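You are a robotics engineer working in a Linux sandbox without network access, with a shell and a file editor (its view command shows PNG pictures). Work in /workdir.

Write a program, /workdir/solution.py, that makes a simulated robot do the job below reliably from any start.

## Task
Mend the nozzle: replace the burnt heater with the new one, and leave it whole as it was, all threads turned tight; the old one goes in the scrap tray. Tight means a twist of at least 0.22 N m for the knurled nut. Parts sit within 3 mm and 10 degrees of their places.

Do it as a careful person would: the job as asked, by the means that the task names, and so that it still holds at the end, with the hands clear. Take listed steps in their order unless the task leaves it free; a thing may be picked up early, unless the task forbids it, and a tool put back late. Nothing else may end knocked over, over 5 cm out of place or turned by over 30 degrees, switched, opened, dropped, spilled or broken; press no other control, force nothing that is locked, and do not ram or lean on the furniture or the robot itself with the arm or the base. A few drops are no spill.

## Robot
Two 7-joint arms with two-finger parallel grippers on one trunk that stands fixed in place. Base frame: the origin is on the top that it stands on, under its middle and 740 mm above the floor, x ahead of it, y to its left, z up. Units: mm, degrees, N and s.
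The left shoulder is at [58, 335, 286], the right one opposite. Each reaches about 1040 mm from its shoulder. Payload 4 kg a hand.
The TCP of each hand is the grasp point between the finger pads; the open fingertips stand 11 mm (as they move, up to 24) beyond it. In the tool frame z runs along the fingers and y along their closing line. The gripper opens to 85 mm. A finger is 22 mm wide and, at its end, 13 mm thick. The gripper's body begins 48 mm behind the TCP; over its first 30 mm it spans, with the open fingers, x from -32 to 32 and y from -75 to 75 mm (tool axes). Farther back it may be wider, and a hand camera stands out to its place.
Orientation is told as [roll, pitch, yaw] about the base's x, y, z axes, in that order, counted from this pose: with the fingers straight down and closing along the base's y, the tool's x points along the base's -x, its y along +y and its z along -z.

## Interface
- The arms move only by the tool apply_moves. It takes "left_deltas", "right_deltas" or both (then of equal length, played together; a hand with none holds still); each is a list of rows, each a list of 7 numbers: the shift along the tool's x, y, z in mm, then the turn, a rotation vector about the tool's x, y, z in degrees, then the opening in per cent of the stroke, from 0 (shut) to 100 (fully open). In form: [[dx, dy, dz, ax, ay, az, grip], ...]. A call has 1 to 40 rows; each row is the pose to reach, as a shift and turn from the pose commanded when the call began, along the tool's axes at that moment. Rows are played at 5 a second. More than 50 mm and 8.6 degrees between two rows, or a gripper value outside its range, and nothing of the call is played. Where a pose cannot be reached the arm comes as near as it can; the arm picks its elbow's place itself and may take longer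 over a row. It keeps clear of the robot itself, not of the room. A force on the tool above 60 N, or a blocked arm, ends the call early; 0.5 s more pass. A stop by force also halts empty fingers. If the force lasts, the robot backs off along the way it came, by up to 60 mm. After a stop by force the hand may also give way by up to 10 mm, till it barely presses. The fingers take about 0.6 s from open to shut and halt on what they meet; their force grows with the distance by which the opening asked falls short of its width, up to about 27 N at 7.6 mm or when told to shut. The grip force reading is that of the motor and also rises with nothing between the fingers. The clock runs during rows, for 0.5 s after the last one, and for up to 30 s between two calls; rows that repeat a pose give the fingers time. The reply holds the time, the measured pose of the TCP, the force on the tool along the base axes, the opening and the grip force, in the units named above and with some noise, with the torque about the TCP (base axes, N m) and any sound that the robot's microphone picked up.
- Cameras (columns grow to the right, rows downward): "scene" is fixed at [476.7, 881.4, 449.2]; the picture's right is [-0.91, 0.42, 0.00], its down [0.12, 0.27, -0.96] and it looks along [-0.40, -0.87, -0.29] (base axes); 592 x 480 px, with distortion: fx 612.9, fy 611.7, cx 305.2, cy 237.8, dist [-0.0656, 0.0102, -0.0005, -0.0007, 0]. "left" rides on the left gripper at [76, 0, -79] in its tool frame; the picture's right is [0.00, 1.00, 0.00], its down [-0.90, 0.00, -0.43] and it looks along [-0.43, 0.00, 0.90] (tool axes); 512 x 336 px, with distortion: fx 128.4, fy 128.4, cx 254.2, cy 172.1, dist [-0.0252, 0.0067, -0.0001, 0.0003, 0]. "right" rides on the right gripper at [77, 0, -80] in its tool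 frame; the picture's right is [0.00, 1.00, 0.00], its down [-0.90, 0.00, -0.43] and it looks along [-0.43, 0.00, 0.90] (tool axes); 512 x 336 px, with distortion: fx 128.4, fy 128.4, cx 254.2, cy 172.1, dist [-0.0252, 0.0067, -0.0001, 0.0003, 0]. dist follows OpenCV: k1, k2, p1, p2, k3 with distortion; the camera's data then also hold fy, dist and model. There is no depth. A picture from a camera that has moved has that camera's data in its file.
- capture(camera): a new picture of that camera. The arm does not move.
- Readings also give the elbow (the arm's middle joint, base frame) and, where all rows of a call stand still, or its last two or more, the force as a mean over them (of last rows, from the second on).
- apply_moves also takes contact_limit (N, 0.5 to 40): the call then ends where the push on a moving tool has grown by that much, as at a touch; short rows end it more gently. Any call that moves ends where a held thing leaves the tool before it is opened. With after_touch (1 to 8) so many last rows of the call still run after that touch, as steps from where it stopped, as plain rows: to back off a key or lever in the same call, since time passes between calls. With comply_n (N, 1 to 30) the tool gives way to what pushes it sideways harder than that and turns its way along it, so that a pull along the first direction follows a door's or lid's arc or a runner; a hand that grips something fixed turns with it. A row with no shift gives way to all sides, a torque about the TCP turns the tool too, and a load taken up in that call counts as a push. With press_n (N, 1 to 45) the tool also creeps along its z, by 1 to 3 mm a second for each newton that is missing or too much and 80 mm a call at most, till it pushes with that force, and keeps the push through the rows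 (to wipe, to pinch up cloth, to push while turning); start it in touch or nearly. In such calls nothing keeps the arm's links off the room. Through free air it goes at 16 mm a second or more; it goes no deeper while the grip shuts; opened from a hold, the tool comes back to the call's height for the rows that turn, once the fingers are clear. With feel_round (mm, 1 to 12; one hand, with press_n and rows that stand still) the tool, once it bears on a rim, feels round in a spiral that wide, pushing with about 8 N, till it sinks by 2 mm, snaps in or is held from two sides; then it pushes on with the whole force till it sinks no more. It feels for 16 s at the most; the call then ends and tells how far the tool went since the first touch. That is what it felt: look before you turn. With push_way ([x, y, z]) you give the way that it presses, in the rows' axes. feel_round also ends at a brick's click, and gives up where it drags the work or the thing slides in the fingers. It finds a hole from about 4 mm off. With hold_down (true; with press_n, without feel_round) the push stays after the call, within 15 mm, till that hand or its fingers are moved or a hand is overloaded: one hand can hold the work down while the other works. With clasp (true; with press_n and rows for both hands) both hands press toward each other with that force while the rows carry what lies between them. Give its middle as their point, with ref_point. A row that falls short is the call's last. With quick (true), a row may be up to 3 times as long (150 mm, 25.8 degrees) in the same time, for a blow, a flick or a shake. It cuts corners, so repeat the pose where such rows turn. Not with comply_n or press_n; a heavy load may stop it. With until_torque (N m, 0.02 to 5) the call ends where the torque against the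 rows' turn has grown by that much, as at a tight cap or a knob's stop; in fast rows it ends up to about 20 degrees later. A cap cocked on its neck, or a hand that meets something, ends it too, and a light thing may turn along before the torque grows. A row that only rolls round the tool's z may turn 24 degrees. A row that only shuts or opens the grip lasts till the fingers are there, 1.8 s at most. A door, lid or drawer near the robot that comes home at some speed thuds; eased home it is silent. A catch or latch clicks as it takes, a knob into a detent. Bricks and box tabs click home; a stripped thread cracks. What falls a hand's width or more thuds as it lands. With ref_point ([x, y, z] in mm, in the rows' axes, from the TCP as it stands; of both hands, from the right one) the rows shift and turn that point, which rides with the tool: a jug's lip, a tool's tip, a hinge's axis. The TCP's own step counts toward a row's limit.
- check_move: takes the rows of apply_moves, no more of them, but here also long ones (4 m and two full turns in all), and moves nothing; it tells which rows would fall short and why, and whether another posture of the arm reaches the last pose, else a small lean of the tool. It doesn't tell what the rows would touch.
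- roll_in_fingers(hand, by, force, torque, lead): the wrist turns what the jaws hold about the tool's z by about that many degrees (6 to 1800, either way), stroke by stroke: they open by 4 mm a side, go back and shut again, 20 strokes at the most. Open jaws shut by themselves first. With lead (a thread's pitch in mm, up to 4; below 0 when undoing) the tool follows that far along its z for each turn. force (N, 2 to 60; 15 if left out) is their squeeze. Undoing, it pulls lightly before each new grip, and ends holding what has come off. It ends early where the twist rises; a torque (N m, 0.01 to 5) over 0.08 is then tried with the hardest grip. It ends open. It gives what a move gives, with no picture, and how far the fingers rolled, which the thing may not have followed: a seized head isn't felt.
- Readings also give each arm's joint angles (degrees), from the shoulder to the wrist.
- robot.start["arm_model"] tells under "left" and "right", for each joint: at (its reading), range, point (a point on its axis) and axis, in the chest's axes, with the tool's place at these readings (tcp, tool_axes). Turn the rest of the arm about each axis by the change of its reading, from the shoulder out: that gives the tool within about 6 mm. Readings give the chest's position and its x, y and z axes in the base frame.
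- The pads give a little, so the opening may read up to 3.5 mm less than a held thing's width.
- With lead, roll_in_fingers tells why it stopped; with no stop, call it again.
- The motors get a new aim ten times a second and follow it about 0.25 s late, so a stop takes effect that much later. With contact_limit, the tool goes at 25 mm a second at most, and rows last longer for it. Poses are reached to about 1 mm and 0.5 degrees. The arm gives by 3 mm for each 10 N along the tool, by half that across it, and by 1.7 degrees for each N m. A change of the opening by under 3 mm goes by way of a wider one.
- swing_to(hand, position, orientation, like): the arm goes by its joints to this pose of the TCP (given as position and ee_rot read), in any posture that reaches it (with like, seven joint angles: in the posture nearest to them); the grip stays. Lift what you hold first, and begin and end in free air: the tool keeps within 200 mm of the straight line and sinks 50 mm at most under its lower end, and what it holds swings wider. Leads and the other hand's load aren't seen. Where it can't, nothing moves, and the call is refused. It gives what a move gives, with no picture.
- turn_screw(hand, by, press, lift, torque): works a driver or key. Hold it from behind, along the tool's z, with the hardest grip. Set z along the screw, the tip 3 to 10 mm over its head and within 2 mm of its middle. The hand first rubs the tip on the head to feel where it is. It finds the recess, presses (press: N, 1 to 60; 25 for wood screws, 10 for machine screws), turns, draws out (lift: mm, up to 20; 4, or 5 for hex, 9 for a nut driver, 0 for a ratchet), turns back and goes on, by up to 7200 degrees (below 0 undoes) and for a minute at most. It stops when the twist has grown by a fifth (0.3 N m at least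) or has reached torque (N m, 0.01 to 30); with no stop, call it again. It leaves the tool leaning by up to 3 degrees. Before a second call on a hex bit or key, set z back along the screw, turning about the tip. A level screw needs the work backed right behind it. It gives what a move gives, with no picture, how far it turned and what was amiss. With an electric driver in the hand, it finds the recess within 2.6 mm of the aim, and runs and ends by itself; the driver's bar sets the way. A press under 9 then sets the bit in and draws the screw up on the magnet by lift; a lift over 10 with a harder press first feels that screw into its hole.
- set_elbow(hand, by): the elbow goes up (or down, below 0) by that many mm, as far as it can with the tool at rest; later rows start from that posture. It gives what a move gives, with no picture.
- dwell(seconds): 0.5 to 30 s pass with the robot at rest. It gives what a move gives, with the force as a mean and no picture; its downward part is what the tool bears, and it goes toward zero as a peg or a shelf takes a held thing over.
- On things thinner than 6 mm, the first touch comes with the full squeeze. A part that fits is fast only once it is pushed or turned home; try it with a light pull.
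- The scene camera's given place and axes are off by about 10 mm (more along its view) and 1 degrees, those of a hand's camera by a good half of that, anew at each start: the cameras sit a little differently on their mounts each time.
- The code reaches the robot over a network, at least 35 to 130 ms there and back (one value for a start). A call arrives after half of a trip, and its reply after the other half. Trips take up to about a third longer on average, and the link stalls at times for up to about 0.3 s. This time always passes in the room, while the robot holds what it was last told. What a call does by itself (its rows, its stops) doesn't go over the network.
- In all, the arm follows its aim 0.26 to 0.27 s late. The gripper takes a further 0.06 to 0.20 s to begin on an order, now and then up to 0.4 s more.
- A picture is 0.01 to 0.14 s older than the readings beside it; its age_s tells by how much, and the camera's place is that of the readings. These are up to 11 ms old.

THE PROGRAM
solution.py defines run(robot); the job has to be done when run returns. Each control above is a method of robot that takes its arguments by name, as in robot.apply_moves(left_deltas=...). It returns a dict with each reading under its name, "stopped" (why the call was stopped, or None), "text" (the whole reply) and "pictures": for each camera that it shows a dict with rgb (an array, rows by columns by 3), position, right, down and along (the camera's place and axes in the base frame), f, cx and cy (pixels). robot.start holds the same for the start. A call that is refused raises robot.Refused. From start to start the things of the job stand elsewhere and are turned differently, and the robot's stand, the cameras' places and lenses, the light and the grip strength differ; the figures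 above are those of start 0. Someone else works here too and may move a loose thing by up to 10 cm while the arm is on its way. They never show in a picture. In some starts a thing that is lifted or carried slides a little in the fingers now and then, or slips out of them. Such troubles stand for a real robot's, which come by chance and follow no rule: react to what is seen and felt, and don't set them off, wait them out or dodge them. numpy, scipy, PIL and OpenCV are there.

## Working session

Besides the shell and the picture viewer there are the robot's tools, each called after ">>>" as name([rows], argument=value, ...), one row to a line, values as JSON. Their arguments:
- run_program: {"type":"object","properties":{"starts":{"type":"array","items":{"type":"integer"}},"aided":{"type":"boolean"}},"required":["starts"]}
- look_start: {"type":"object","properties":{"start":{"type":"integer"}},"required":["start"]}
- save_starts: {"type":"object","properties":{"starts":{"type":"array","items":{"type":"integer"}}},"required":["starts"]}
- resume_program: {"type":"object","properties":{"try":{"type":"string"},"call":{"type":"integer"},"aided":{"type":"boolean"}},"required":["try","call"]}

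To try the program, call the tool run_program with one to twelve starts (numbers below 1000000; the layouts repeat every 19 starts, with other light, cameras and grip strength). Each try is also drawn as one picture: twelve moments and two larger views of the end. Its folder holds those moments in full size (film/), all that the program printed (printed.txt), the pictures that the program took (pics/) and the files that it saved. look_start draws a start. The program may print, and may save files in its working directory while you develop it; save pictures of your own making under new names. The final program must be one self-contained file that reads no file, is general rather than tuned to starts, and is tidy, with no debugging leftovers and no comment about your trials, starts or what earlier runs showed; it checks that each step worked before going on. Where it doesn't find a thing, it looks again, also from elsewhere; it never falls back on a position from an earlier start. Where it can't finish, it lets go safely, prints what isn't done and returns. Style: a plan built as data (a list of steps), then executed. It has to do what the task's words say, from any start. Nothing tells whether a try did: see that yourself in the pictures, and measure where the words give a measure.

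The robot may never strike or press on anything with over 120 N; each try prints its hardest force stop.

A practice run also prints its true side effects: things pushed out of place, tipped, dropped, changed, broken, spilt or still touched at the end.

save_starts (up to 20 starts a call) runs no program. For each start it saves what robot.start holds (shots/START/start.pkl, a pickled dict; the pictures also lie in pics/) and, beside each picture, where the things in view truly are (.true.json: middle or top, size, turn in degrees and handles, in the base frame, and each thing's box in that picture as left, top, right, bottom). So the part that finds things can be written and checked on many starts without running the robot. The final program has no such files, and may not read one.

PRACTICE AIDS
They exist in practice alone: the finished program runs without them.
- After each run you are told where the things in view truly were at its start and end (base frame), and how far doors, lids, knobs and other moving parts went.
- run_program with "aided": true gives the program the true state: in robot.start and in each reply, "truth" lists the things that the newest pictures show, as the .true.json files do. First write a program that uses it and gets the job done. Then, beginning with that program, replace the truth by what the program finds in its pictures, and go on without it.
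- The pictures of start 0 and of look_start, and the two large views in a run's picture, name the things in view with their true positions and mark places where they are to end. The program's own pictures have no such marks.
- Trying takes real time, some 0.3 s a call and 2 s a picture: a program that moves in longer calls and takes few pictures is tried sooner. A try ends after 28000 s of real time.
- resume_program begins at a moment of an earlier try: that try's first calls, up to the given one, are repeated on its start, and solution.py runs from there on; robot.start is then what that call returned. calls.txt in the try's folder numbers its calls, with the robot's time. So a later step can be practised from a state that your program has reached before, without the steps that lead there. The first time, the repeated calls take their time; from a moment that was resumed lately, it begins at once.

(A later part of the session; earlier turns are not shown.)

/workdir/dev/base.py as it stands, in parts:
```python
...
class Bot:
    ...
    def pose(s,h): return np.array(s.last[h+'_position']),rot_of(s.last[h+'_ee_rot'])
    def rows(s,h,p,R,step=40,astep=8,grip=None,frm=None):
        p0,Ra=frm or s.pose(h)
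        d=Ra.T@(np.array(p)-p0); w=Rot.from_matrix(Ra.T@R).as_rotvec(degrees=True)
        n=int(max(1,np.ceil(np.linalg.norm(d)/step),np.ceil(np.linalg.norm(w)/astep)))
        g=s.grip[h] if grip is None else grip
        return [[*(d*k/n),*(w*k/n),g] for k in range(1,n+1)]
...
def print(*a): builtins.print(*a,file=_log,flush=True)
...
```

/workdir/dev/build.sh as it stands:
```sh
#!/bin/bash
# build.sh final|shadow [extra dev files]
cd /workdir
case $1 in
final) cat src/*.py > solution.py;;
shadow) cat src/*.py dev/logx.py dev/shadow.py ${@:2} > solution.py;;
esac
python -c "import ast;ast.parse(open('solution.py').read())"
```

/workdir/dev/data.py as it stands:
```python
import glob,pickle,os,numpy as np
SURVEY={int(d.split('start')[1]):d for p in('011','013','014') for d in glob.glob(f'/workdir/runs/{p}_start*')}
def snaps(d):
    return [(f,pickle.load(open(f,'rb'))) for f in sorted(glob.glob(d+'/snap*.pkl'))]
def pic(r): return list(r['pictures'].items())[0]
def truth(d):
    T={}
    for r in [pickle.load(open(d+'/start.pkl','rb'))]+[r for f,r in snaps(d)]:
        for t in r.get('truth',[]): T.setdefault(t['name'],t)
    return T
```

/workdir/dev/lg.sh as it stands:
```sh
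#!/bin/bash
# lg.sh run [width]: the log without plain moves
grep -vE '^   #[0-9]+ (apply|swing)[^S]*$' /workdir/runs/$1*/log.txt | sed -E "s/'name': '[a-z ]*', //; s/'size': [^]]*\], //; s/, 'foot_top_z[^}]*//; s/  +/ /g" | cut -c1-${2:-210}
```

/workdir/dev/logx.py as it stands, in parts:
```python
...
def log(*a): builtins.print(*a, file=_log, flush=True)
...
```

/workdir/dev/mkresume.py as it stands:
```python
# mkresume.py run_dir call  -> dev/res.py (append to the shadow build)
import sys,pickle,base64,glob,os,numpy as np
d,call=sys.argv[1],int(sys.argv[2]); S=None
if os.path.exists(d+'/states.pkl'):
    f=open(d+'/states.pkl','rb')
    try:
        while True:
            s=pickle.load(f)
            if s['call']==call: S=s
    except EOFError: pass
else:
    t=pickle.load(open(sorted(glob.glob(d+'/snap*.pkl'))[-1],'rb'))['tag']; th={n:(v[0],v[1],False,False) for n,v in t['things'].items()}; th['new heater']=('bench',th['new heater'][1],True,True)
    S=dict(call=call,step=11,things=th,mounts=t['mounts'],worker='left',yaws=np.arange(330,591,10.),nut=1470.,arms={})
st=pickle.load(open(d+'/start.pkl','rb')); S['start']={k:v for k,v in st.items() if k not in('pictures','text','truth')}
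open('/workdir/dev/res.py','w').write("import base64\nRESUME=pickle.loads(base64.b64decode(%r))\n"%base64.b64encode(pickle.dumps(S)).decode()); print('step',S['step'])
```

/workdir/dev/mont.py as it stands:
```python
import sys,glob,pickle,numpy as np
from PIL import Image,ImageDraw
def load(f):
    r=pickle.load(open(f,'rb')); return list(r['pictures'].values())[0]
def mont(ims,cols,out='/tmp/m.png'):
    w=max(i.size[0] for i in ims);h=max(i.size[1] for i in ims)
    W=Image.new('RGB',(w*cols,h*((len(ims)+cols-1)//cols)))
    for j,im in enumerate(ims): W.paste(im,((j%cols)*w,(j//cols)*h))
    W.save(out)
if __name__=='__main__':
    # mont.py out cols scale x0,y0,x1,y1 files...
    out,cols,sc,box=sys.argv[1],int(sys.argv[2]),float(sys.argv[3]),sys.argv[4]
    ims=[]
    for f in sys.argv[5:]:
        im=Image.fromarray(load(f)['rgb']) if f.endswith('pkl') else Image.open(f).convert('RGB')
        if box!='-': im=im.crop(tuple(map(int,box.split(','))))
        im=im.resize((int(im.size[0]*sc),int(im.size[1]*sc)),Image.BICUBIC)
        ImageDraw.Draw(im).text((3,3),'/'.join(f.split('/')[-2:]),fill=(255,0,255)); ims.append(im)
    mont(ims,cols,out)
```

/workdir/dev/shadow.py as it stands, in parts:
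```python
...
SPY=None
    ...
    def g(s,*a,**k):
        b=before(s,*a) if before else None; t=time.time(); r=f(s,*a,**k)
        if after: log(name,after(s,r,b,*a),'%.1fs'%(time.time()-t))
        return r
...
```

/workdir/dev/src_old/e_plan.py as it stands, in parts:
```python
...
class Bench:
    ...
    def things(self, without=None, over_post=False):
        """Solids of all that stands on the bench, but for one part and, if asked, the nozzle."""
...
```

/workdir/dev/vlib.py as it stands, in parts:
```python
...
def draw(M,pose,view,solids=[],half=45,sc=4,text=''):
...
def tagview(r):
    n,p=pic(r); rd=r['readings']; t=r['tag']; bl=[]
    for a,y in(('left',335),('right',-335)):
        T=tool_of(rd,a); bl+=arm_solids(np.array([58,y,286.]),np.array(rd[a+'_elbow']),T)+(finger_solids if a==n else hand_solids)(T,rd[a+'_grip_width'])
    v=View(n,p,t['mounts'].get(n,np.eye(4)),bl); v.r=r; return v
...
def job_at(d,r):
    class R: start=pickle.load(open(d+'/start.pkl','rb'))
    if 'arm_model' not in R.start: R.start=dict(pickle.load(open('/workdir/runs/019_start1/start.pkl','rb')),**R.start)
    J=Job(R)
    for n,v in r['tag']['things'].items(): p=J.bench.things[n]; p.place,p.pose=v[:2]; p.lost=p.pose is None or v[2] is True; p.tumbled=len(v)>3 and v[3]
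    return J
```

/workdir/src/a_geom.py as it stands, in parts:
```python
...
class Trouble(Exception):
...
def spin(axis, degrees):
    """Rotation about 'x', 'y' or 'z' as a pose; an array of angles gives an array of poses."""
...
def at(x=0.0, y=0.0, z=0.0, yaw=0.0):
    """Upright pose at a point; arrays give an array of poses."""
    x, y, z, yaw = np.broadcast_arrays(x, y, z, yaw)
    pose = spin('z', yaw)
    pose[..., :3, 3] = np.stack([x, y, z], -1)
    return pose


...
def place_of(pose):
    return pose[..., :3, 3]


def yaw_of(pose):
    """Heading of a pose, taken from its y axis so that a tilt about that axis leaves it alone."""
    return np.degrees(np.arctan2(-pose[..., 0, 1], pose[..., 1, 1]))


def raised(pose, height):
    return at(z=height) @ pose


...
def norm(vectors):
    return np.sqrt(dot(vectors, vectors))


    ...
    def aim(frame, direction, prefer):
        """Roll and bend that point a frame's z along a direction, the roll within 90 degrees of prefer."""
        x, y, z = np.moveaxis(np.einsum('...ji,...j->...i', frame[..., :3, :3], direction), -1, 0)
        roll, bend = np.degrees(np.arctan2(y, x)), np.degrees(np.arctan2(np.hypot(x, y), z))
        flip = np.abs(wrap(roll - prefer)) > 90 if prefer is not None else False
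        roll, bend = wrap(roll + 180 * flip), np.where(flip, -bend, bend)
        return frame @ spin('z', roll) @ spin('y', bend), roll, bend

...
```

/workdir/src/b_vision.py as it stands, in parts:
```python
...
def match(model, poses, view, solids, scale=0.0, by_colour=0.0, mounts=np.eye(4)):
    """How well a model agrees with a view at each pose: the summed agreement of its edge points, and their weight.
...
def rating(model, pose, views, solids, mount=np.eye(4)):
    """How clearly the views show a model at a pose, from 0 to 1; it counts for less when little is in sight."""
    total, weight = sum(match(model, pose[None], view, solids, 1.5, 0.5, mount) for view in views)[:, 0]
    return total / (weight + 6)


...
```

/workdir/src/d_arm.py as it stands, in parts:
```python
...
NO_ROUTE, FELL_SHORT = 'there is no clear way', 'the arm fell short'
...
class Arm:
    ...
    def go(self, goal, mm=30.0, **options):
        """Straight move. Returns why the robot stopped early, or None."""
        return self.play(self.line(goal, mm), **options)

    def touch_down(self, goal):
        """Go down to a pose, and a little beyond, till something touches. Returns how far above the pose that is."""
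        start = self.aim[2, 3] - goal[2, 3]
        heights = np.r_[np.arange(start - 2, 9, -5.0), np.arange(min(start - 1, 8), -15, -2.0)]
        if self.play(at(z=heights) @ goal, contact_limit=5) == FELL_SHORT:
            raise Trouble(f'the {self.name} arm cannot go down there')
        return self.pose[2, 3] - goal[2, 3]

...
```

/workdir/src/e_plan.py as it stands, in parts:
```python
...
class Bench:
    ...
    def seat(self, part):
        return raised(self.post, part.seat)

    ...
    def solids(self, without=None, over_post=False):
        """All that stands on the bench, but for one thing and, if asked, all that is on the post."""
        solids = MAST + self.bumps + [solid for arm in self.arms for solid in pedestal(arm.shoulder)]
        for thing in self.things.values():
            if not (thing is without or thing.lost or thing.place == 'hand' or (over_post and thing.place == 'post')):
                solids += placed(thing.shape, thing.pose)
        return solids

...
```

View /tmp/a.png

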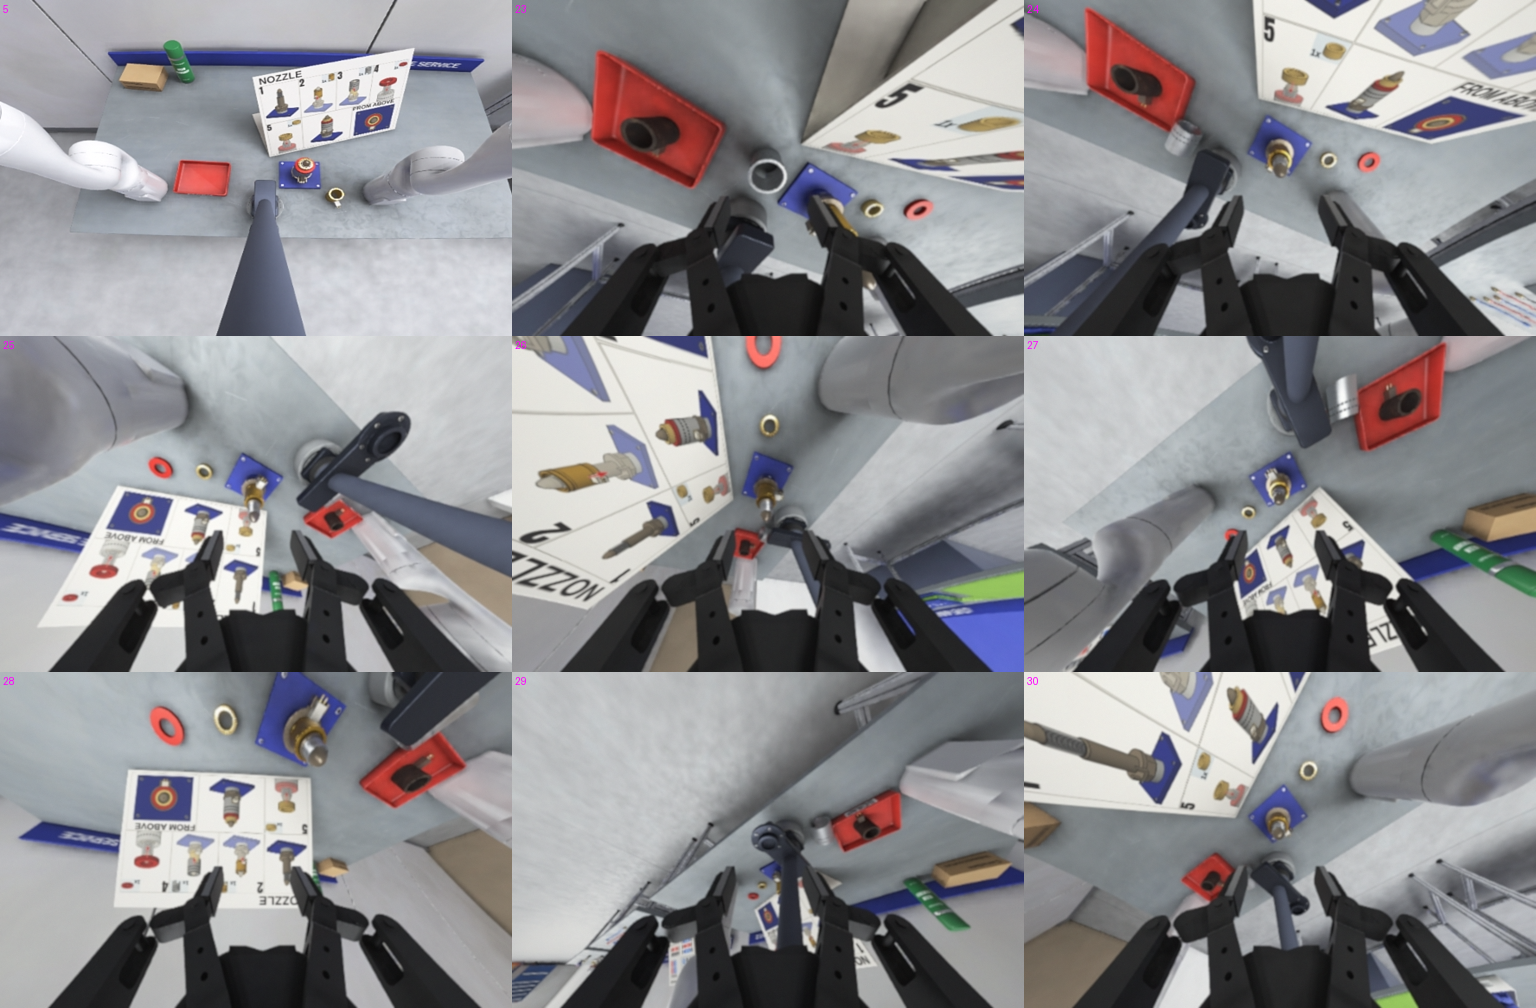

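```bash
cd /workdir && for s in 203 206 207 210; do echo "#### $s"; bash dev/lg.sh 029_start$s 190 | grep -v "^stroke" | grep -vE " check |snap|set_e|: touch|torque grew" | awk '/left the tool/{c=14} c>0{print; c--}' | grep -v "^==.*left the tool"; done
```

```text
#### 203
 #74 apply r t210/366 p[222.1 180.5 302.8] r[0.2 -3.5 -94.6] F[2.2 -0.9 1.6] T-0.03 w0.0 q[57 39 -36 58 22 92 -1] STOP 7: the held thing left the tool {'heard': 'thud'}
locate nut lost hand glimpse=[196.4 17.5 6.9] [0.35, 0.28, 0.26] 2.5s
== Trouble: the right arm did not get there: the arm fell short.
locate nut lost hand glimpse=[196.4 17.5 6.9] [0.35, 0.28, 0.26] 2.3s
locate nut lost hand glimpse=[196.8 17.6 6.9] [0.43, 0.43, 0.32] 10.9s
locate nut at [196.7 17.7 0. ] err [ 0.7 0.7 -0.5] yaw -100.6 tilt 0.0/0 bench glimpse=[196.7 17.7 6.9] [0.46, 0.47, 0.33] 9.8s
== Step 9: set the clamp ring aside.
next_move right bench score 24 put [ 22.6 163.5 22.4 150. -0. ] 0.7s
check_hold ring at [ 21.7 164.4 71.2] err [ 0.7 -0.6 -0.3] yaw 0.4 tilt 0.2/0 change [ 0. 0. 0. 0. -0. -0.] [0.7, 0.71] 2.6s
lower ring above -0.2 6.5s
confirm True ring at [ 22. 163.3 -0. ] err [ 0. 0.3 -0.5] yaw 0.1 tilt 0.0/0 moved [-0.6 -0.3 0. ] [0.63] 0.1s
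== Step 10: set the heat guard aside.
next_move right bench score 24 put [ 130.7 79.7 59. -160. -0. ] 0.2s
check_hold guard at [128.9 79. 69.8] err [-0.1 0. -0.2] yaw 0.1 tilt 0.2/0 change [ 0. -0. 0. -0. 0. 0.] [0.4, 0.41] 1.8s
#### 206
 #126 apply r t328/538 p[-146.1 -78.3 111.0] r[0.2 0.1 19.9] F[-0.4 0.1 -0.8] T0.01 w0.2 q[91 30 -51 124 36 42 33] STOP 8: the held thing left the tool 
holes_shown 0.000 [0. 0. 1.] 0.0s
holes_shown 0.000 [ 0. -0. -1.] 0.0s
locate guard lost hand glimpse=[-147.3 -76.3 29.4] [0.64, 0.35, 0.36] 2.2s
holes_shown 0.000 [0. 0. 1.] 0.0s
holes_shown 0.000 [ 0. -0. -1.] 0.0s
locate guard lost hand glimpse=[-146.7 -76.5 29.4] [0.68, 0.27, 0.24] 4.4s
holes_shown 0.000 [0. 0. 1.] 0.0s
holes_shown 0.000 [ 0. -0. -1.] 0.0s
locate guard lost hand glimpse=[-146.7 -76.4 29.4] [0.64, 0.22, 0.21] 8.6s
holes_shown 0.000 [0. 0. 1.] 0.0s
holes_shown 0.000 [ 0. -0. -1.] 0.1s
locate guard lost hand glimpse=[-146.7 -76.3 29.4] [0.67, 0.2, 0.19] 14.1s
holes_shown 0.000 [0. 0. 1.] 0.0s
#### 207
 #248 apply l t511/818 p[232.0 -102.4 82.9] r[0.3 1.1 150.0] F[-0.7 -0.3 -0.9] T-0.01 w0.0 q[76 36 11 102 -9 42 -30] STOP 7: the held thing left the tool 
locate nut lost hand glimpse=[ 228.3 -101.8 6.9] [0.51, 0.51, 0.3] 1.9s
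locate nut at [ 227.9 -101.4 0. ] err [ 0.9 -0.4 -0.5] yaw 14.0 tilt 0.0/0 bench glimpse=[ 227.9 -101.4 6.9] [0.58, 0.58, 0.34] 3.4s
next_move left post score 25 put [120.3 -99.9 149.8 150. -0. ] 0.0s
confirm True nut at [ 228.4 -101.8 0. ] err [ 1.4 -0.8 -0.5] yaw 14.0 tilt 0.0/0 moved [ 0.4 -0.4 0. ] [0.51] 0.3s
check_hold nut at [121.3 -98.9 162.4] err [ 1.3 -0.9 -0.1] yaw 14.8 tilt 0.1/0 change [0. 0. 0. 0. 0. 0.] [0.44, 0.44] 1.4s
lower nut above 9.9 3.1s
lower nut above -0.0 3.3s
== Step 16: take the hands away.
== The nozzle is mended.
#### 210
 #126 apply l t334/616 p[155.1 -387.0 113.0] r[0.4 -30.2 -149.9] F[-0.2 -0.2 0.6] T0.02 w0.0 q[78 64 25 44 -54 76 -82] STOP 8: the held thing left the tool 
with_plug True new heater at [ 163.6 -387.7 0. ] err [-0.4 -0.2 0. ] yaw 1.2 tilt 0.0/0 0.3s
locate new heater lost hand glimpse=[ 163.6 -387.7 24.4] [0.66, 0.66, 0.36] 2.4s
with_plug True new heater at [ 164.1 -387.6 0. ] err [ 0.1 -0.1 0. ] yaw -0.5 tilt 0.0/0 0.6s
locate new heater at [ 164.1 -387.6 0. ] err [ 0.1 -0.1 0. ] yaw -0.5 tilt 0.0/0 bench glimpse=[ 164.1 -387.6 24.4] [0.61, 0.61, 0.3] 7.3s
next_move left bench score 4 put [246.4 -42. 57.5 10. -30. ] 0.6s
confirm True new heater at [ 163.8 -387.6 0. ] err [-0.2 -0.1 0. ] yaw -0.5 tilt 0.0/0 moved [-0.2 0. 0. ] [0.64] 0.6s
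check_hold new heater at [253.3 -40.3 70.6] err [0.6 0.3 1.6] yaw 1.5 tilt 0.1/0 change [-0. -0. 0. 0. 0. 0.] [0.7, 0.72] 2.9s
lower new heater above 1.2 5.9s
confirm True new heater at [254.6 -40.5 -0. ] err [ 1. 0.2 -0. ] yaw 1.5 tilt 0.0/0 moved [1.2 0.3 0. ] [0.72] 0.1s
next_move left post score 24 put [ 170.3 -149.4 109. 121. -0. ] 0.0s
confirm True new heater at [254.3 -40.6 -0. ] err [ 0.6 0.1 -0. ] yaw 1.5 tilt 0.0/0 moved [-0.4 -0.1 0. ] [0.62] 0.1s
check_hold new heater at [ 169.6 -149.9 165. ] err [ 0.2 0.3 -0. ] yaw 1.3 tilt 0.2/0 change [ 0. -0. 0. 0. 0. 0.] [0.5, 0.49] 2.6s
lower new heater above 0.2 8.5s
 #185 apply l t465/804 p[61.2 -149.8 93.1] r[0.2 0.1 30.0] F[0.4 -0.4 -0.4] T0.00 w0.0 q[76 39 -21 96 18 48 45] STOP 7: the held thing left the tool 
locate ring lost hand glimpse=[ 72.5 -168.8 3.9] [0.59, 0.59, 0.59] 1.3s
locate ring at [ 72.4 -168.7 -0. ] err [ 0.4 0.3 -0.5] yaw 0.4 tilt 0.0/0 bench glimpse=[ 72.4 -168.7 3.9] [0.64, 0.63, 0.27] 5.0s
next_move left post score 18 put [ 170.3 -149.4 132.4 -20. -0. ] 0.1s
confirm True ring at [ 72.2 -169.1 -0. ] err [ 0.2 -0.1 -0.5] yaw 0.4 tilt 0.0/0 moved [-0.2 -0.4 0. ] [0.6] 0.1s
check_hold ring at [ 169.6 -149.9 163.6] err [-0.4 0.1 -0.9] yaw 0.4 tilt 0.1/0 change [ 0. 0. 0. 0. 0. -0.] [0.64, 0.68] 1.3s
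lower ring above -0.4 4.4s
== Step 15: screw the nut on tight.
next_move left post score 25 put [ 170.3 -149.4 149.8 -130. -0. ] 0.1s
confirm True nut at [170.2 -26.9 -0. ] err [ 1.2 1.1 -0.5] yaw 4.0 tilt 0.0/0 moved [-0.1 0.6 0. ] [0.61] 0.1s
check_hold nut at [ 173.4 -151.2 165.9] err [1.4 1.8 2.4] yaw 5.1 tilt 0.5/0 change [ 0.1 0. 2.8 0. -0.3 -0. ] [0.41, 0.52] 1.8s
lower nut above 12.5 4.1s
lower nut above 12.5 2.1s
lower nut above 12.1 2.1s
```

```bash
cd /workdir && bash dev/lg.sh 029_start207 200 | grep -v "^stroke" | grep -vE " check |set_e" | sed -n '/Step 15/,$p' | grep -v "^lower" | head -70; echo; bash dev/lg.sh 029_start210 200 | grep -v "^stroke" | grep -vE " check |set_e" | sed -n '/Step 15/,$p' | grep -v "^lower"| head -40
```

```text
== Step 15: screw the nut on tight.
next_move left post score 25 put [ 120.3 -99.9 149.8 -160. -0. ] 0.1s
 #151 snap026_left
confirm True nut at [ 230.3 -136.8 0. ] err [ 1.3 0.2 -0.5] yaw 5.0 tilt 0.0/0 moved [-0.1 0.4 0. ] [0.52] 0.2s
== Trouble: the left arm did not get there: the arm fell short.
move_from_hand left bench score 30 put [ 227.9 -136. 25.6 -160. -0. ] 0.3s
 #160 snap027_left
check_hold nut at [ 229.2 -136.8 68. ] err [ 1.2 0.2 -0.5] yaw 4.1 tilt 0.2/1 change [ 0. -0. 0. 0. 0. 0.] [0.45, 0.45] 1.5s
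 #162 apply l t391/656 p[229.6 -136.9 25.6] r[0.0 -0.2 -160.3] F[0.2 0.1 0.7] T-0.01 w36.8 q[85 47 25 96 -27 42 -67] STOP 21: touch 
 #164 snap028_left
confirm True nut at [ 229.5 -136.7 0. ] err [ 1.5 0.3 -0.5] yaw 5.0 tilt 0.0/0 moved [ 1.2 -0.8 0. ] [0.53] 0.2s
next_move left post score 25 put [120.3 -99.9 149.8 150. -0. ] 0.1s
 #167 snap029_left
confirm True nut at [ 229.3 -137.2 0. ] err [ 1.3 -0.2 -0.5] yaw 5.0 tilt 0.0/0 moved [-0.2 -0.5 0. ] [0.5] 0.1s
 #174 snap030_left
check_hold nut at [ 122.2 -102. 164.1] err [ 1.2 -0. -0.4] yaw 4.7 tilt 0.4/0 change [ 0. 0. 0. 0. -0. 0.] [0.43, 0.43] 1.1s
 #176 apply l t411/681 p[121.5 -99.3 159.5] r[-0.2 0.2 150.2] F[-0.5 -0.3 0.6] T0.03 w36.5 q[92 26 15 102 -8 52 -44] STOP 9: touch 
 #179 apply l t414/685 p[122.8 -99.1 159.4] r[0.0 0.2 150.2] F[-0.2 -1.4 1.7] T0.01 w36.5 q[92 26 15 102 -8 52 -44] STOP 4: touch 
 #182 apply l t417/688 p[121.8 -98.8 159.3] r[0.2 0.6 150.4] F[0.7 -1.2 -0.5] T0.01 w36.5 q[92 26 15 103 -8 52 -45] STOP 4: touch 
 #185 apply l t420/692 p[120.2 -99.7 159.1] r[0.2 0.6 149.9] F[0.8 -1.1 -0.3] T0.03 w36.5 q[92 26 14 103 -8 52 -44] STOP 4: touch 
 #188 apply l t424/696 p[120.4 -100.1 158.8] r[-0.2 0.1 149.9] F[0.5 0.0 0.1] T0.02 w36.5 q[92 27 14 102 -8 52 -44] STOP 4: touch 
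 #191 apply l t427/700 p[123.2 -99.4 159.6] r[-0.1 0.1 149.9] F[-0.5 -0.7 0.3] T0.02 w36.5 q[92 26 14 102 -8 52 -44] STOP 4: touch 
 #194 apply l t430/704 p[121.9 -98.8 159.2] r[0.1 0.3 149.9] F[-1.1 -2.7 0.1] T0.01 w36.5 q[92 26 14 103 -8 52 -44] STOP 4: touch 
 #197 apply l t433/709 p[121.2 -98.8 158.8] r[0.5 0.8 150.0] F[-0.2 -0.6 0.1] T-0.01 w36.5 q[92 26 14 103 -7 51 -45] STOP 5: touch 
 #200 apply l t436/712 p[119.9 -101.4 159.3] r[0.3 0.8 150.0] F[0.8 0.0 0.2] T0.00 w36.5 q[92 26 14 103 -7 51 -45] STOP 4: touch 
 #203 apply l t440/715 p[120.9 -102.7 159.7] r[0.4 0.8 150.0] F[-0.4 0.8 -0.8] T0.00 w36.5 q[92 26 14 102 -7 51 -45] STOP 4: touch 
 #206 apply l t443/719 p[122.9 -102.6 159.2] r[0.4 0.8 150.0] F[0.1 0.3 0.1] T-0.01 w36.5 q[91 26 14 102 -7 51 -45] STOP 4: touch 
 #209 apply l t446/724 p[124.3 -101.0 159.0] r[0.4 0.6 150.0] F[-2.2 0.7 0.6] T0.01 w36.5 q[91 26 13 103 -7 51 -44] STOP 4: touch 
 #212 apply l t449/729 p[124.3 -100.0 159.0] r[1.0 0.8 150.0] F[-2.8 -1.4 0.5] T0.01 w36.5 q[91 26 13 103 -7 50 -44] STOP 4: touch 
 #215 apply l t452/733 p[123.1 -99.2 159.1] r[0.8 1.0 150.1] F[-0.6 -3.1 -0.7] T-0.01 w36.5 q[91 26 13 104 -7 50 -45] STOP 5: touch 
 #218 apply l t455/737 p[120.6 -98.8 158.5] r[0.9 1.4 150.1] F[1.7 -2.8 -1.7] T0.00 w36.5 q[92 26 13 104 -7 50 -46] STOP 4: touch 
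 #221 apply l t459/742 p[119.9 -100.0 158.6] r[0.4 1.1 150.1] F[0.8 -0.3 0.0] T0.00 w36.5 q[92 26 13 103 -6 51 -46] STOP 5: touch 
 #224 apply l t462/747 p[120.3 -102.4 159.3] r[0.4 1.0 150.1] F[0.8 -0.2 0.5] T0.02 w36.5 q[91 26 13 103 -6 51 -46] STOP 4: touch 
 #227 apply l t465/751 p[121.8 -102.9 159.5] r[0.3 0.9 150.1] F[0.8 2.1 0.6] T-0.01 w36.5 q[91 26 13 102 -6 51 -46] STOP 4: touch 
 #230 apply l t468/756 p[123.6 -102.9 158.4] r[0.3 1.0 150.1] F[-0.4 0.0 -1.0] T0.00 w36.5 q[91 26 12 102 -6 51 -46] STOP 5: touch 
== Trouble: the nut does not go down the post.
move_from_hand left bench score 30 put [ 229.5 -100.6 24.5 150. -0. ] 0.4s
 #234 snap031_left
check_hold nut at [ 230.8 -100.1 71.8] err [ 0.8 -1.1 -0.7] yaw 9.1 tilt 0.9/6 change [ 0. 0. 0. 0. -0. 0.] [0.37, 0.4] 2.2s
 #236 apply l t478/774 p[231.3 -101.1 23.7] r[0.3 0.9 150.1] F[-0.3 0.3 -0.1] T0.01 w35.9 q[75 43 10 104 -11 33 -28] STOP 21: touch 
 #238 snap032_left
locate nut lost bench glimpse=[ 229.9 -101.2 6.9] [0.5, 0.5, 0.36] 4.0s
 #241 snap033_left
locate nut at [ 229.7 -100.9 0. ] err [ 0.7 0.1 -0.5] yaw 11.0 tilt 0.0/0 bench glimpse=[ 229.7 -100.9 6.9] [0.58, 0.58, 0.36] 6.1s
next_move left post score 25 put [120.3 -99.9 149.8 150. -0. ] 0.1s
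 #244 snap034_left
confirm True nut at [ 230.5 -101.6 0. ] err [ 1.5 -0.6 -0.5] yaw 11.0 tilt 0.0/0 moved [ 0.8 -0.7 0. ] [0.5] 0.1s
 #248 apply l t511/818 p[232.0 -102.4 82.9] r[0.3 1.1 150.0] F[-0.7 -0.3 -0.9] T-0.01 w0.0 q[76 36 11 102 -9 42 -30] STOP 7: the held thing left the tool 
== Trouble: the nut did not come up: stopped in row 7 (left hand): the held thing left the tool; the commanded pose is now the measured one.
 #251 snap035_left
locate nut lost hand glimpse=[ 228.3 -101.8 6.9] [0.51, 0.51, 0.3] 1.9s
 #254 snap036_left
locate nut at [ 227.9 -101.4 0. ] err [ 0.9 -0.4 -0.5] yaw 14.0 tilt 0.0/0 bench glimpse=[ 227.9 -101.4 6.9] [0.58, 0.58, 0.34] 3.4s
next_move left post score 25 put [120.3 -99.9 149.8 150. -0. ] 0.0s
 #257 snap037_left
confirm True nut at [ 228.4 -101.8 0. ] err [ 1.4 -0.8 -0.5] yaw 14.0 tilt 0.0/0 moved [ 0.4 -0.4 0. ] [0.51] 0.3s
 #264 snap038_left
check_hold nut at [121.3 -98.9 162.4] err [ 1.3 -0.9 -0.1] yaw 14.8 tilt 0.1/0 change [0. 0. 0. 0. 0. 0.] [0.44, 0.44] 1.4s
 #266 apply l t546/863 p[119.4 -99.5 159.4] r[-0.1 0.0 149.8] F[0.4 0.7 -0.1] T0.05 w35.5 q[89 26 9 102 -5 52 -47] STOP 8: touch 
 #269 apply l t550/869 p[120.8 -100.2 149.5] r[0.0 -0.1 149.8] F[-1.5 1.1 0.9] T-0.01 w35.5 q[88 27 9 103 -6 51 -46] STOP 8: touch 
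 #291 apply l t637/968 p[120.2 -99.9 143.1] r[0.1 -0.3 169.1] F[-0.5 0.4 0.3] T-0.11 w36.2 q[120 38 59 104 -38 60 -35] STOP 9: the torque grew by the amount asked 
 #293 apply l t641/973 p[120.7 -99.8 143.3] r[0.2 0.0 -170.4] F[-0.2 -0.7 0.3] T-0.14 w36.8 q[122 41 65 105 -42 62 -52] STOP 3: the torque grew by the amount asked 
== Step 16: take the hands away.
== The nozzle is mended.

== Step 15: screw the nut on tight.
next_move left post score 25 put [ 170.3 -149.4 149.8 -130. -0. ] 0.1s
 #207 snap039_left
confirm True nut at [170.2 -26.9 -0. ] err [ 1.2 1.1 -0.5] yaw 4.0 tilt 0.0/0 moved [-0.1 0.6 0. ] [0.61] 0.1s
 #214 snap040_left
check_hold nut at [ 173.4 -151.2 165.9] err [1.4 1.8 2.4] yaw 5.1 tilt 0.5/0 change [ 0.1 0. 2.8 0. -0.3 -0. ] [0.41, 0.52] 1.8s
 #216 apply l t529/879 p[169.2 -150.0 159.0] r[0.0 -0.1 -129.9] F[1.3 1.2 0.5] T0.01 w35.8 q[88 33 17 91 -11 58 -118] STOP 8: touch 
 #219 apply l t532/884 p[169.3 -150.1 159.0] r[0.0 -0.3 -129.9] F[0.0 0.8 0.4] T0.00 w35.8 q[88 33 16 91 -11 58 -118] STOP 3: touch 
 #222 apply l t535/889 p[168.4 -149.0 158.6] r[0.4 -0.1 -129.8] F[1.1 0.2 0.3] T0.03 w35.8 q[88 33 17 91 -10 57 -118] STOP 3: touch 
 #225 apply l t538/894 p[169.8 -150.9 159.1] r[0.4 0.0 -129.7] F[1.2 1.1 0.4] T0.01 w35.8 q[88 33 17 91 -10 57 -118] STOP 3: touch 
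 #228 apply l t541/899 p[170.2 -150.8 159.1] r[0.4 -0.1 -129.8] F[-0.3 0.0 -0.3] T0.04 w35.8 q[88 33 17 91 -10 57 -118] STOP 3: touch 
 #231 apply l t545/904 p[170.7 -148.8 149.2] r[0.3 -0.2 -129.8] F[0.2 -0.2 0.6] T-0.03 w35.8 q[87 34 16 92 -11 56 -118] STOP 7: touch 
 #253 apply l t632/1024 p[169.4 -149.7 142.7] r[0.4 0.5 -173.5] F[0.6 -1.0 0.8] T-0.04 w36.0 q[111 44 59 93 -41 66 -49] STOP 3: the torque grew by the amount asked 
 #255 apply l t638/1032 p[170.5 -149.9 144.5] r[0.1 -0.1 -175.0] F[-0.1 0.1 1.4] T0.10 w35.8 q[110 44 58 93 -40 66 -48] STOP 6: the torque grew by the amount asked 
== Step 16: take the hands away.
== The nozzle is mended.
```

```bash
cd /workdir && bash dev/lg.sh 029_start200 200 | grep -v "^stroke" | grep -vE "set_e|snap" | sed -n '/Step 7/,/Step 8/p;/Step 12/,/Step 13/p' | grep -v "^lower" | head -70
```

```text
== Step 7: find the new heater.
with_plug True new heater at [187.6 280.5 0. ] err [ 0.4 -1.6 0. ] yaw 2.6 tilt 0.0/0 4.1s
locate new heater lost bench glimpse=[187.6 280.5 24.4] [0.52, 0.21, 0.19] 34.5s
with_plug True new heater at [188. 280.8 0. ] err [ 0.8 -1.2 0. ] yaw 2.6 tilt 0.0/0 2.6s
locate new heater lost bench glimpse=[188. 280.8 24.4] [0.53, 0.25, 0.27] 35.0s
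with_plug True new heater at [187.9 280.8 0. ] err [ 0.7 -1.3 0. ] yaw 2.4 tilt 0.0/0 0.6s
locate new heater at [187.9 280.8 0. ] err [ 0.7 -1.3 0. ] yaw 2.4 tilt 0.0/0 bench glimpse=[187.9 280.8 24.4] [0.55, 0.25, 0.27] 10.9s
== Step 8: unscrew the nut and set it aside.
== Step 12: fit the new heater.
next_move right post score 19 put [ 80.7 99.6 109. -25.6 0. ] 0.0s
confirm True new heater at [187.6 281.2 0. ] err [ 0.4 -0.9 0. ] yaw 2.4 tilt 0.0/0 moved [-0.3 0.4 0. ] [0.51] 0.1s
check_hold new heater at [ 81.7 99.1 163. ] err [-0.8 -0.3 -0. ] yaw 1.9 tilt 0.1/0 change [-0. 0. 0. 0. 0. 0.] [0.49, 0.5] 2.1s
 #118 apply r t311/585 p[81.4 100.8 164.0] r[-0.3 0.0 -25.5] F[-1.1 -0.4 -0.4] T0.01 w40.2 q[68 29 -28 101 16 54 52] STOP 14: touch 
 #121 apply r t314/589 p[83.5 101.2 165.4] r[-0.1 -0.1 -25.5] F[-1.1 0.4 -1.7] T0.02 w40.2 q[67 29 -28 101 16 55 53] STOP 3: touch 
 #124 apply r t317/596 p[82.2 102.3 164.7] r[-0.2 -0.1 -25.5] F[-0.8 -1.4 -0.4] T-0.02 w40.2 q[67 29 -28 100 16 55 52] STOP 3: touch 
 #127 apply r t322/606 p[80.3 100.5 118.6] r[-0.3 -0.1 -25.5] F[-2.2 -1.7 -0.7] T-0.04 w40.2 q[69 33 -26 104 19 47 50] STOP 12: touch 
 #130 apply r t326/612 p[80.7 100.0 111.9] r[-0.2 0.1 -21.8] F[-2.6 -3.0 -0.8] T-0.01 w40.2 q[68 34 -27 105 20 46 52] STOP 7: touch 
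 #132 apply r t329/619 p[82.1 99.7 112.7] r[-0.5 0.0 -13.8] F[-1.0 -0.1 -1.3] T0.00 w39.5 q[67 34 -30 104 22 47 59] STOP 11: the torque grew by the amount asked 
== Trouble: the plug of the heater is not in the fork.
move_from_hand right bench score 8 put [-62.2 268. 58.6 -25.4 -0. ] 0.1s
 #136 check (row 15: the arm would meet the other arm; short by 16.0 mm and 1.0 de
 #137 check (row 13: the arm would meet the other arm; short by 18.0 mm and 2.0 de
 #138 check (row 18: the arm would meet the other arm; short by 28.0 mm and 1.0 de
 #139 check (row 13: the arm would meet the other arm; short by 8.0 mm and 3.0 deg
 #140 check (row 14: the arm would meet the other arm; short by 12.0 mm and 1.0 de
 #141 check (row 16: the arm would meet the other arm; short by 17.0 mm and 5.0 de
== Trouble: the right arm did not get there: there is no clear way.
move_from_hand right bench score 8 put [-62.1 268.2 58.6 4.6 -0. ] 0.2s
 #143 check (row 14: the arm would meet the other arm; short by 9.0 mm and 0.0 deg
 #144 check (row 13: the arm would meet the other arm; short by 9.0 mm and 0.0 deg
 #145 check (row 17: the arm would meet the other arm; short by 26.0 mm and 1.0 de
 #146 check (row 10: the arm would meet the other arm; short by 29.0 mm and 1.0 de
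 #147 check (row 13: the arm would meet the other arm; short by 14.0 mm and 3.0 de
 #148 check (row 11: the arm would meet the other arm; short by 10.0 mm and 1.0 de
== Trouble: the right arm did not get there: there is no clear way.
move_from_hand right bench score 7 put [-62.2 268.5 58.6 34.6 -0. ] 0.1s
 #150 check (row 13: the arm would meet the other arm; short by 26.0 mm and 4.0 de
 #151 check (row 11: the arm would meet the other arm; short by 6.0 mm and 2.0 deg
 #152 check (row 13: the arm would meet the other arm; short by 9.0 mm and 1.0 deg
 #153 check (row 12: the arm would meet the other arm; short by 18.0 mm and 4.0 de
 #154 check (row 14: the arm would meet the other arm; short by 11.0 mm and 1.0 de
 #155 check (row 19: the arm would meet the other arm; short by 28.0 mm and 1.0 de
== Trouble: the right arm did not get there: there is no clear way.
move_from_hand right bench score 107 put [-62.7 267.7 58.6 -95.4 -0. ] 0.1s
 #156 check (row 8: the arm would meet the other arm; short by 6.0 mm and 1.0 degr
 #157 check (row 15: the arm would meet the other arm; short by 7.0 mm and 3.0 deg
 #158 check (row 10: the arm would meet the other arm; short by 6.0 mm and 2.0 deg
 #159 check (row 12: the arm would meet the other arm; short by 21.0 mm and 8.0 de
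 #160 check (row 13: the arm would meet the other arm; short by 8.0 mm and 4.0 deg
 #161 check (row 11: the arm would meet the other arm; short by 7.0 mm and 1.0 deg
== Trouble: the right arm did not get there: there is no clear way.
move_from_hand right bench score 7 put [-62.4 268.7 58.6 64.6 -0. ] 0.1s
 #162 check (row 14: the arm would meet the other arm; short by 8.0 mm and 2.0 deg
 #163 check (row 15: the arm would meet the other arm; short by 9.0 mm and 4.0 deg
 #164 check (row 14: the arm would meet the other arm; short by 8.0 mm and 2.0 deg
 #165 check (row 15: the arm would meet the other arm; short by 10.0 mm and 3.0 de
 #166 check (row 15: the arm would meet the other arm; short by 14.0 mm and 3.0 de
 #167 check (row 23: the arm would meet the other arm; short by 26.0 mm and 2.0 de
== Trouble: the right arm did not get there: there is no clear way.
move_from_hand right bench score 6 put [-63.2 268.3 58.6 164.6 -0. ] 0.1s
 #168 check (row 21: the arm would meet the other arm; short by 13.0 mm and 3.0 de
 #169 check (row 22: the arm would meet the other arm; short by 11.0 mm and 2.0 de
 #170 check (row 21: the arm would meet the other arm; short by 22.0 mm and 6.0 de
 #171 check (row 23: the arm would meet the other arm; short by 8.0 mm and 2.0 deg
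 #172 check (row 21: the arm would meet the other arm; short by 14.0 mm and 7.0 de
 #173 check (row 24: the arm would meet the other arm; short by 3.0 mm and 0.0 deg
== Trouble: the right arm did not get there: there is no clear way.
move_from_hand right bench score 5 put [ 57.5 220.1 58.6 44.6 -0. ] 0.1s
check_hold new heater at [ 56.8 219.1 71.2] err [0.4 0.5 0.2] yaw -11.9 tilt 0.2/1 change [-0. 0. 0. 0. 0. 0.] [0.49, 0.5] 1.4s
 #178 apply r t353/686 p[57.1 219.9 59.3] r[0.2 0.0 44.7] F[-0.5 -0.1 0.2] T-0.01 w40.4 q[70 54 -38 82 36 57 108] STOP 20: touch 
```

```bash
cd /workdir && export OMP_NUM_THREADS=1
cat > dev/t.py <<'E'
from vlib import *
d='/workdir/runs/029_start205'
ims=[];V=[]
for f in sorted(glob.glob(d+'/snap*.pkl'))[24:60]:
    r=pickle.load(open(f,'rb')); v=tagview(r); v.f=f; V.append(v)
J=job_at(d,r); g=J.bench.things['guard']; sol=J.bench.solids(g)
P=at(38,91,26,79-90)@spin('y',90)@at(z=-30)
best=None
for y in range(0,180,15):
    Q=at(38,91,26,y)@spin('y',90)@at(z=-30); rt=rating(g.model,Q,V[:10],sol)
    if best is None or rt>best[0]: best=(rt,y,Q)
print(best[:2]); P=best[2]
for v in V:
    w=match(g.model,P[None],v,sol,1.5,0.5)[1,0]; dist=norm(place_of(v.frame-P))
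    if w>15 and len(ims)<12: ims.append(draw(g.model,P,v,sol,int(max(14,70*128/dist)),1,'').resize((300,300)) if 0 else draw(g.model,P,v,sol,30,5,f'{v.f[-16:-4]} d{dist:.0f} w{w:.0f} r{rating(g.model,P,[v],sol):.2f}'))
mont(ims,4,'/tmp/a.png')
E
python dev/t.py
```

```text
(np.float64(0.2933210981758696), 165)
```

View /tmp/a.png

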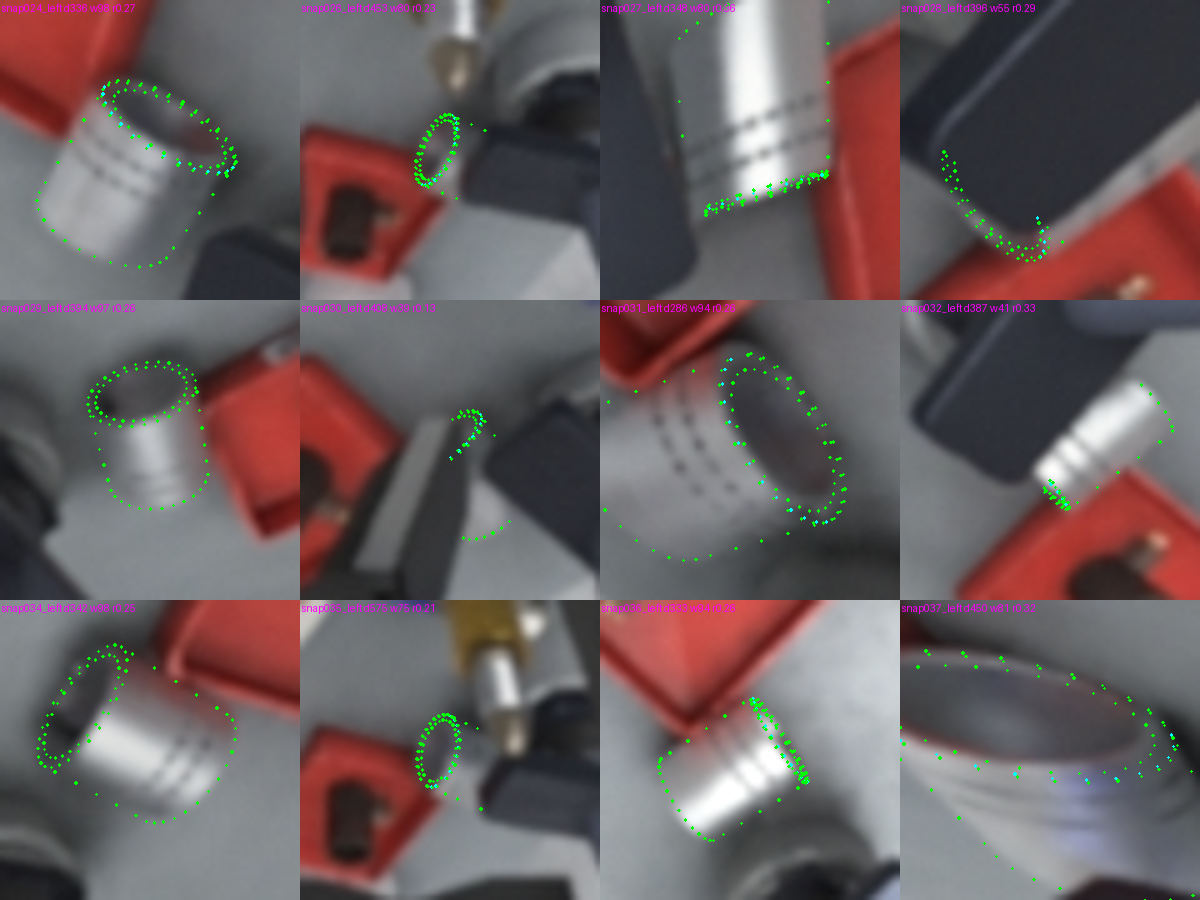

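```bash
cd /workdir && export OMP_NUM_THREADS=1 && python dev/mkresume.py runs/029_start207 175 && cat > dev/p3.py <<'E'
def tr(name):
    r=SPY.r.capture(camera='scene'); r2=SPY.r.capture(camera='left')
    t=[t for t in r['truth']+r2['truth'] if t['name']==name]
    return t and (t[0]['centre'],t[0]['tilt'])
def prelude(J):
    B=J.bench; a=B.worker; p=a.part; seat=B.seat(p)
    for k,(dx,dy,press,wide) in enumerate([(0,0,4,4),(2,0,4,4),(0,2,4,4),(-2.5,0,2,4),(0,-2.5,2,4),(3,3,4,6),(-3,2,6,6)]):
        goal=at(dx,dy)@seat; tool=at(*place_of(goal),yaw_of(a.aim@a.hold))@np.linalg.inv(a.hold)
        a.go(raised(tool,25)); above=a.touch_down(tool); log('TRY',dx,dy,'above %.1f'%above)
        if above>6:
            t0=a.readings['time_s']
            r=a.robot.apply_moves(**a.rows([a.aim]*3,0),press_n=press,feel_round=wide); a.readings.update(r); a.aim=a.pose
            log('FEEL dt %.1f above %.1f'%(r['time_s']-t0,a.pose[2,3]-tool[2,3]),[l for l in r['text'].split('\n') if not l.startswith(('left','right','chest','time'))])
        log('   truth',tr('knurled nut'))
        a.go(raised(a.aim,20),10)
    raise SystemExit
E
bash dev/build.sh shadow dev/res.py dev/p3.py
```

```text
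step 14
```

>>> resume_program(try="029_start207", call=175, aided=true)

```text
start 207: the program ran to its end; ended at 537 s after 42 calls; force stops 1, the hardest at 60 N; side effects: none; picture: runs/030_start207/film.png
truly, at the start (base frame, mm): heater middle [156.0, -242.0, 25.0], turned -24.0 degrees; heat guard middle [120.0, -100.0, 80.0], turned -90.0 degrees; clamp ring middle [120.0, -100.0, 115.0], turned -90.0 degrees; knurled nut middle [120.0, -100.0, 126.0], turned -90.0 degrees; burnt heater middle [108.0, -100.0, 75.0], turned -90.0 degrees; scrap tray top [100.0, 180.0, 4.0], turned -93.0 degrees; leaflet middle [412.0, -119.0, 133.0], turned -70.0 degrees; resin remover can middle [545.0, 280.0, 91.0], turned -78.0 degrees
truly, at the end (base frame, mm): heater middle [108.0, -99.0, 75.0], turned -90.0 degrees; heat guard middle [120.0, -98.0, 80.0], turned -89.0 degrees; clamp ring middle [121.0, -100.0, 115.0], turned -94.0 degrees; knurled nut middle [120.0, -100.0, 132.0], turned 76.0 degrees; burnt heater middle [89.0, 181.0, 29.0], turned -94.0 degrees; scrap tray top [100.0, 180.0, 4.0], turned -93.0 degrees; leaflet middle [412.0, -119.0, 133.0], turned -70.0 degrees; scrap tray middle [100.0, 180.0, 15.0], turned -93.0 degrees
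```

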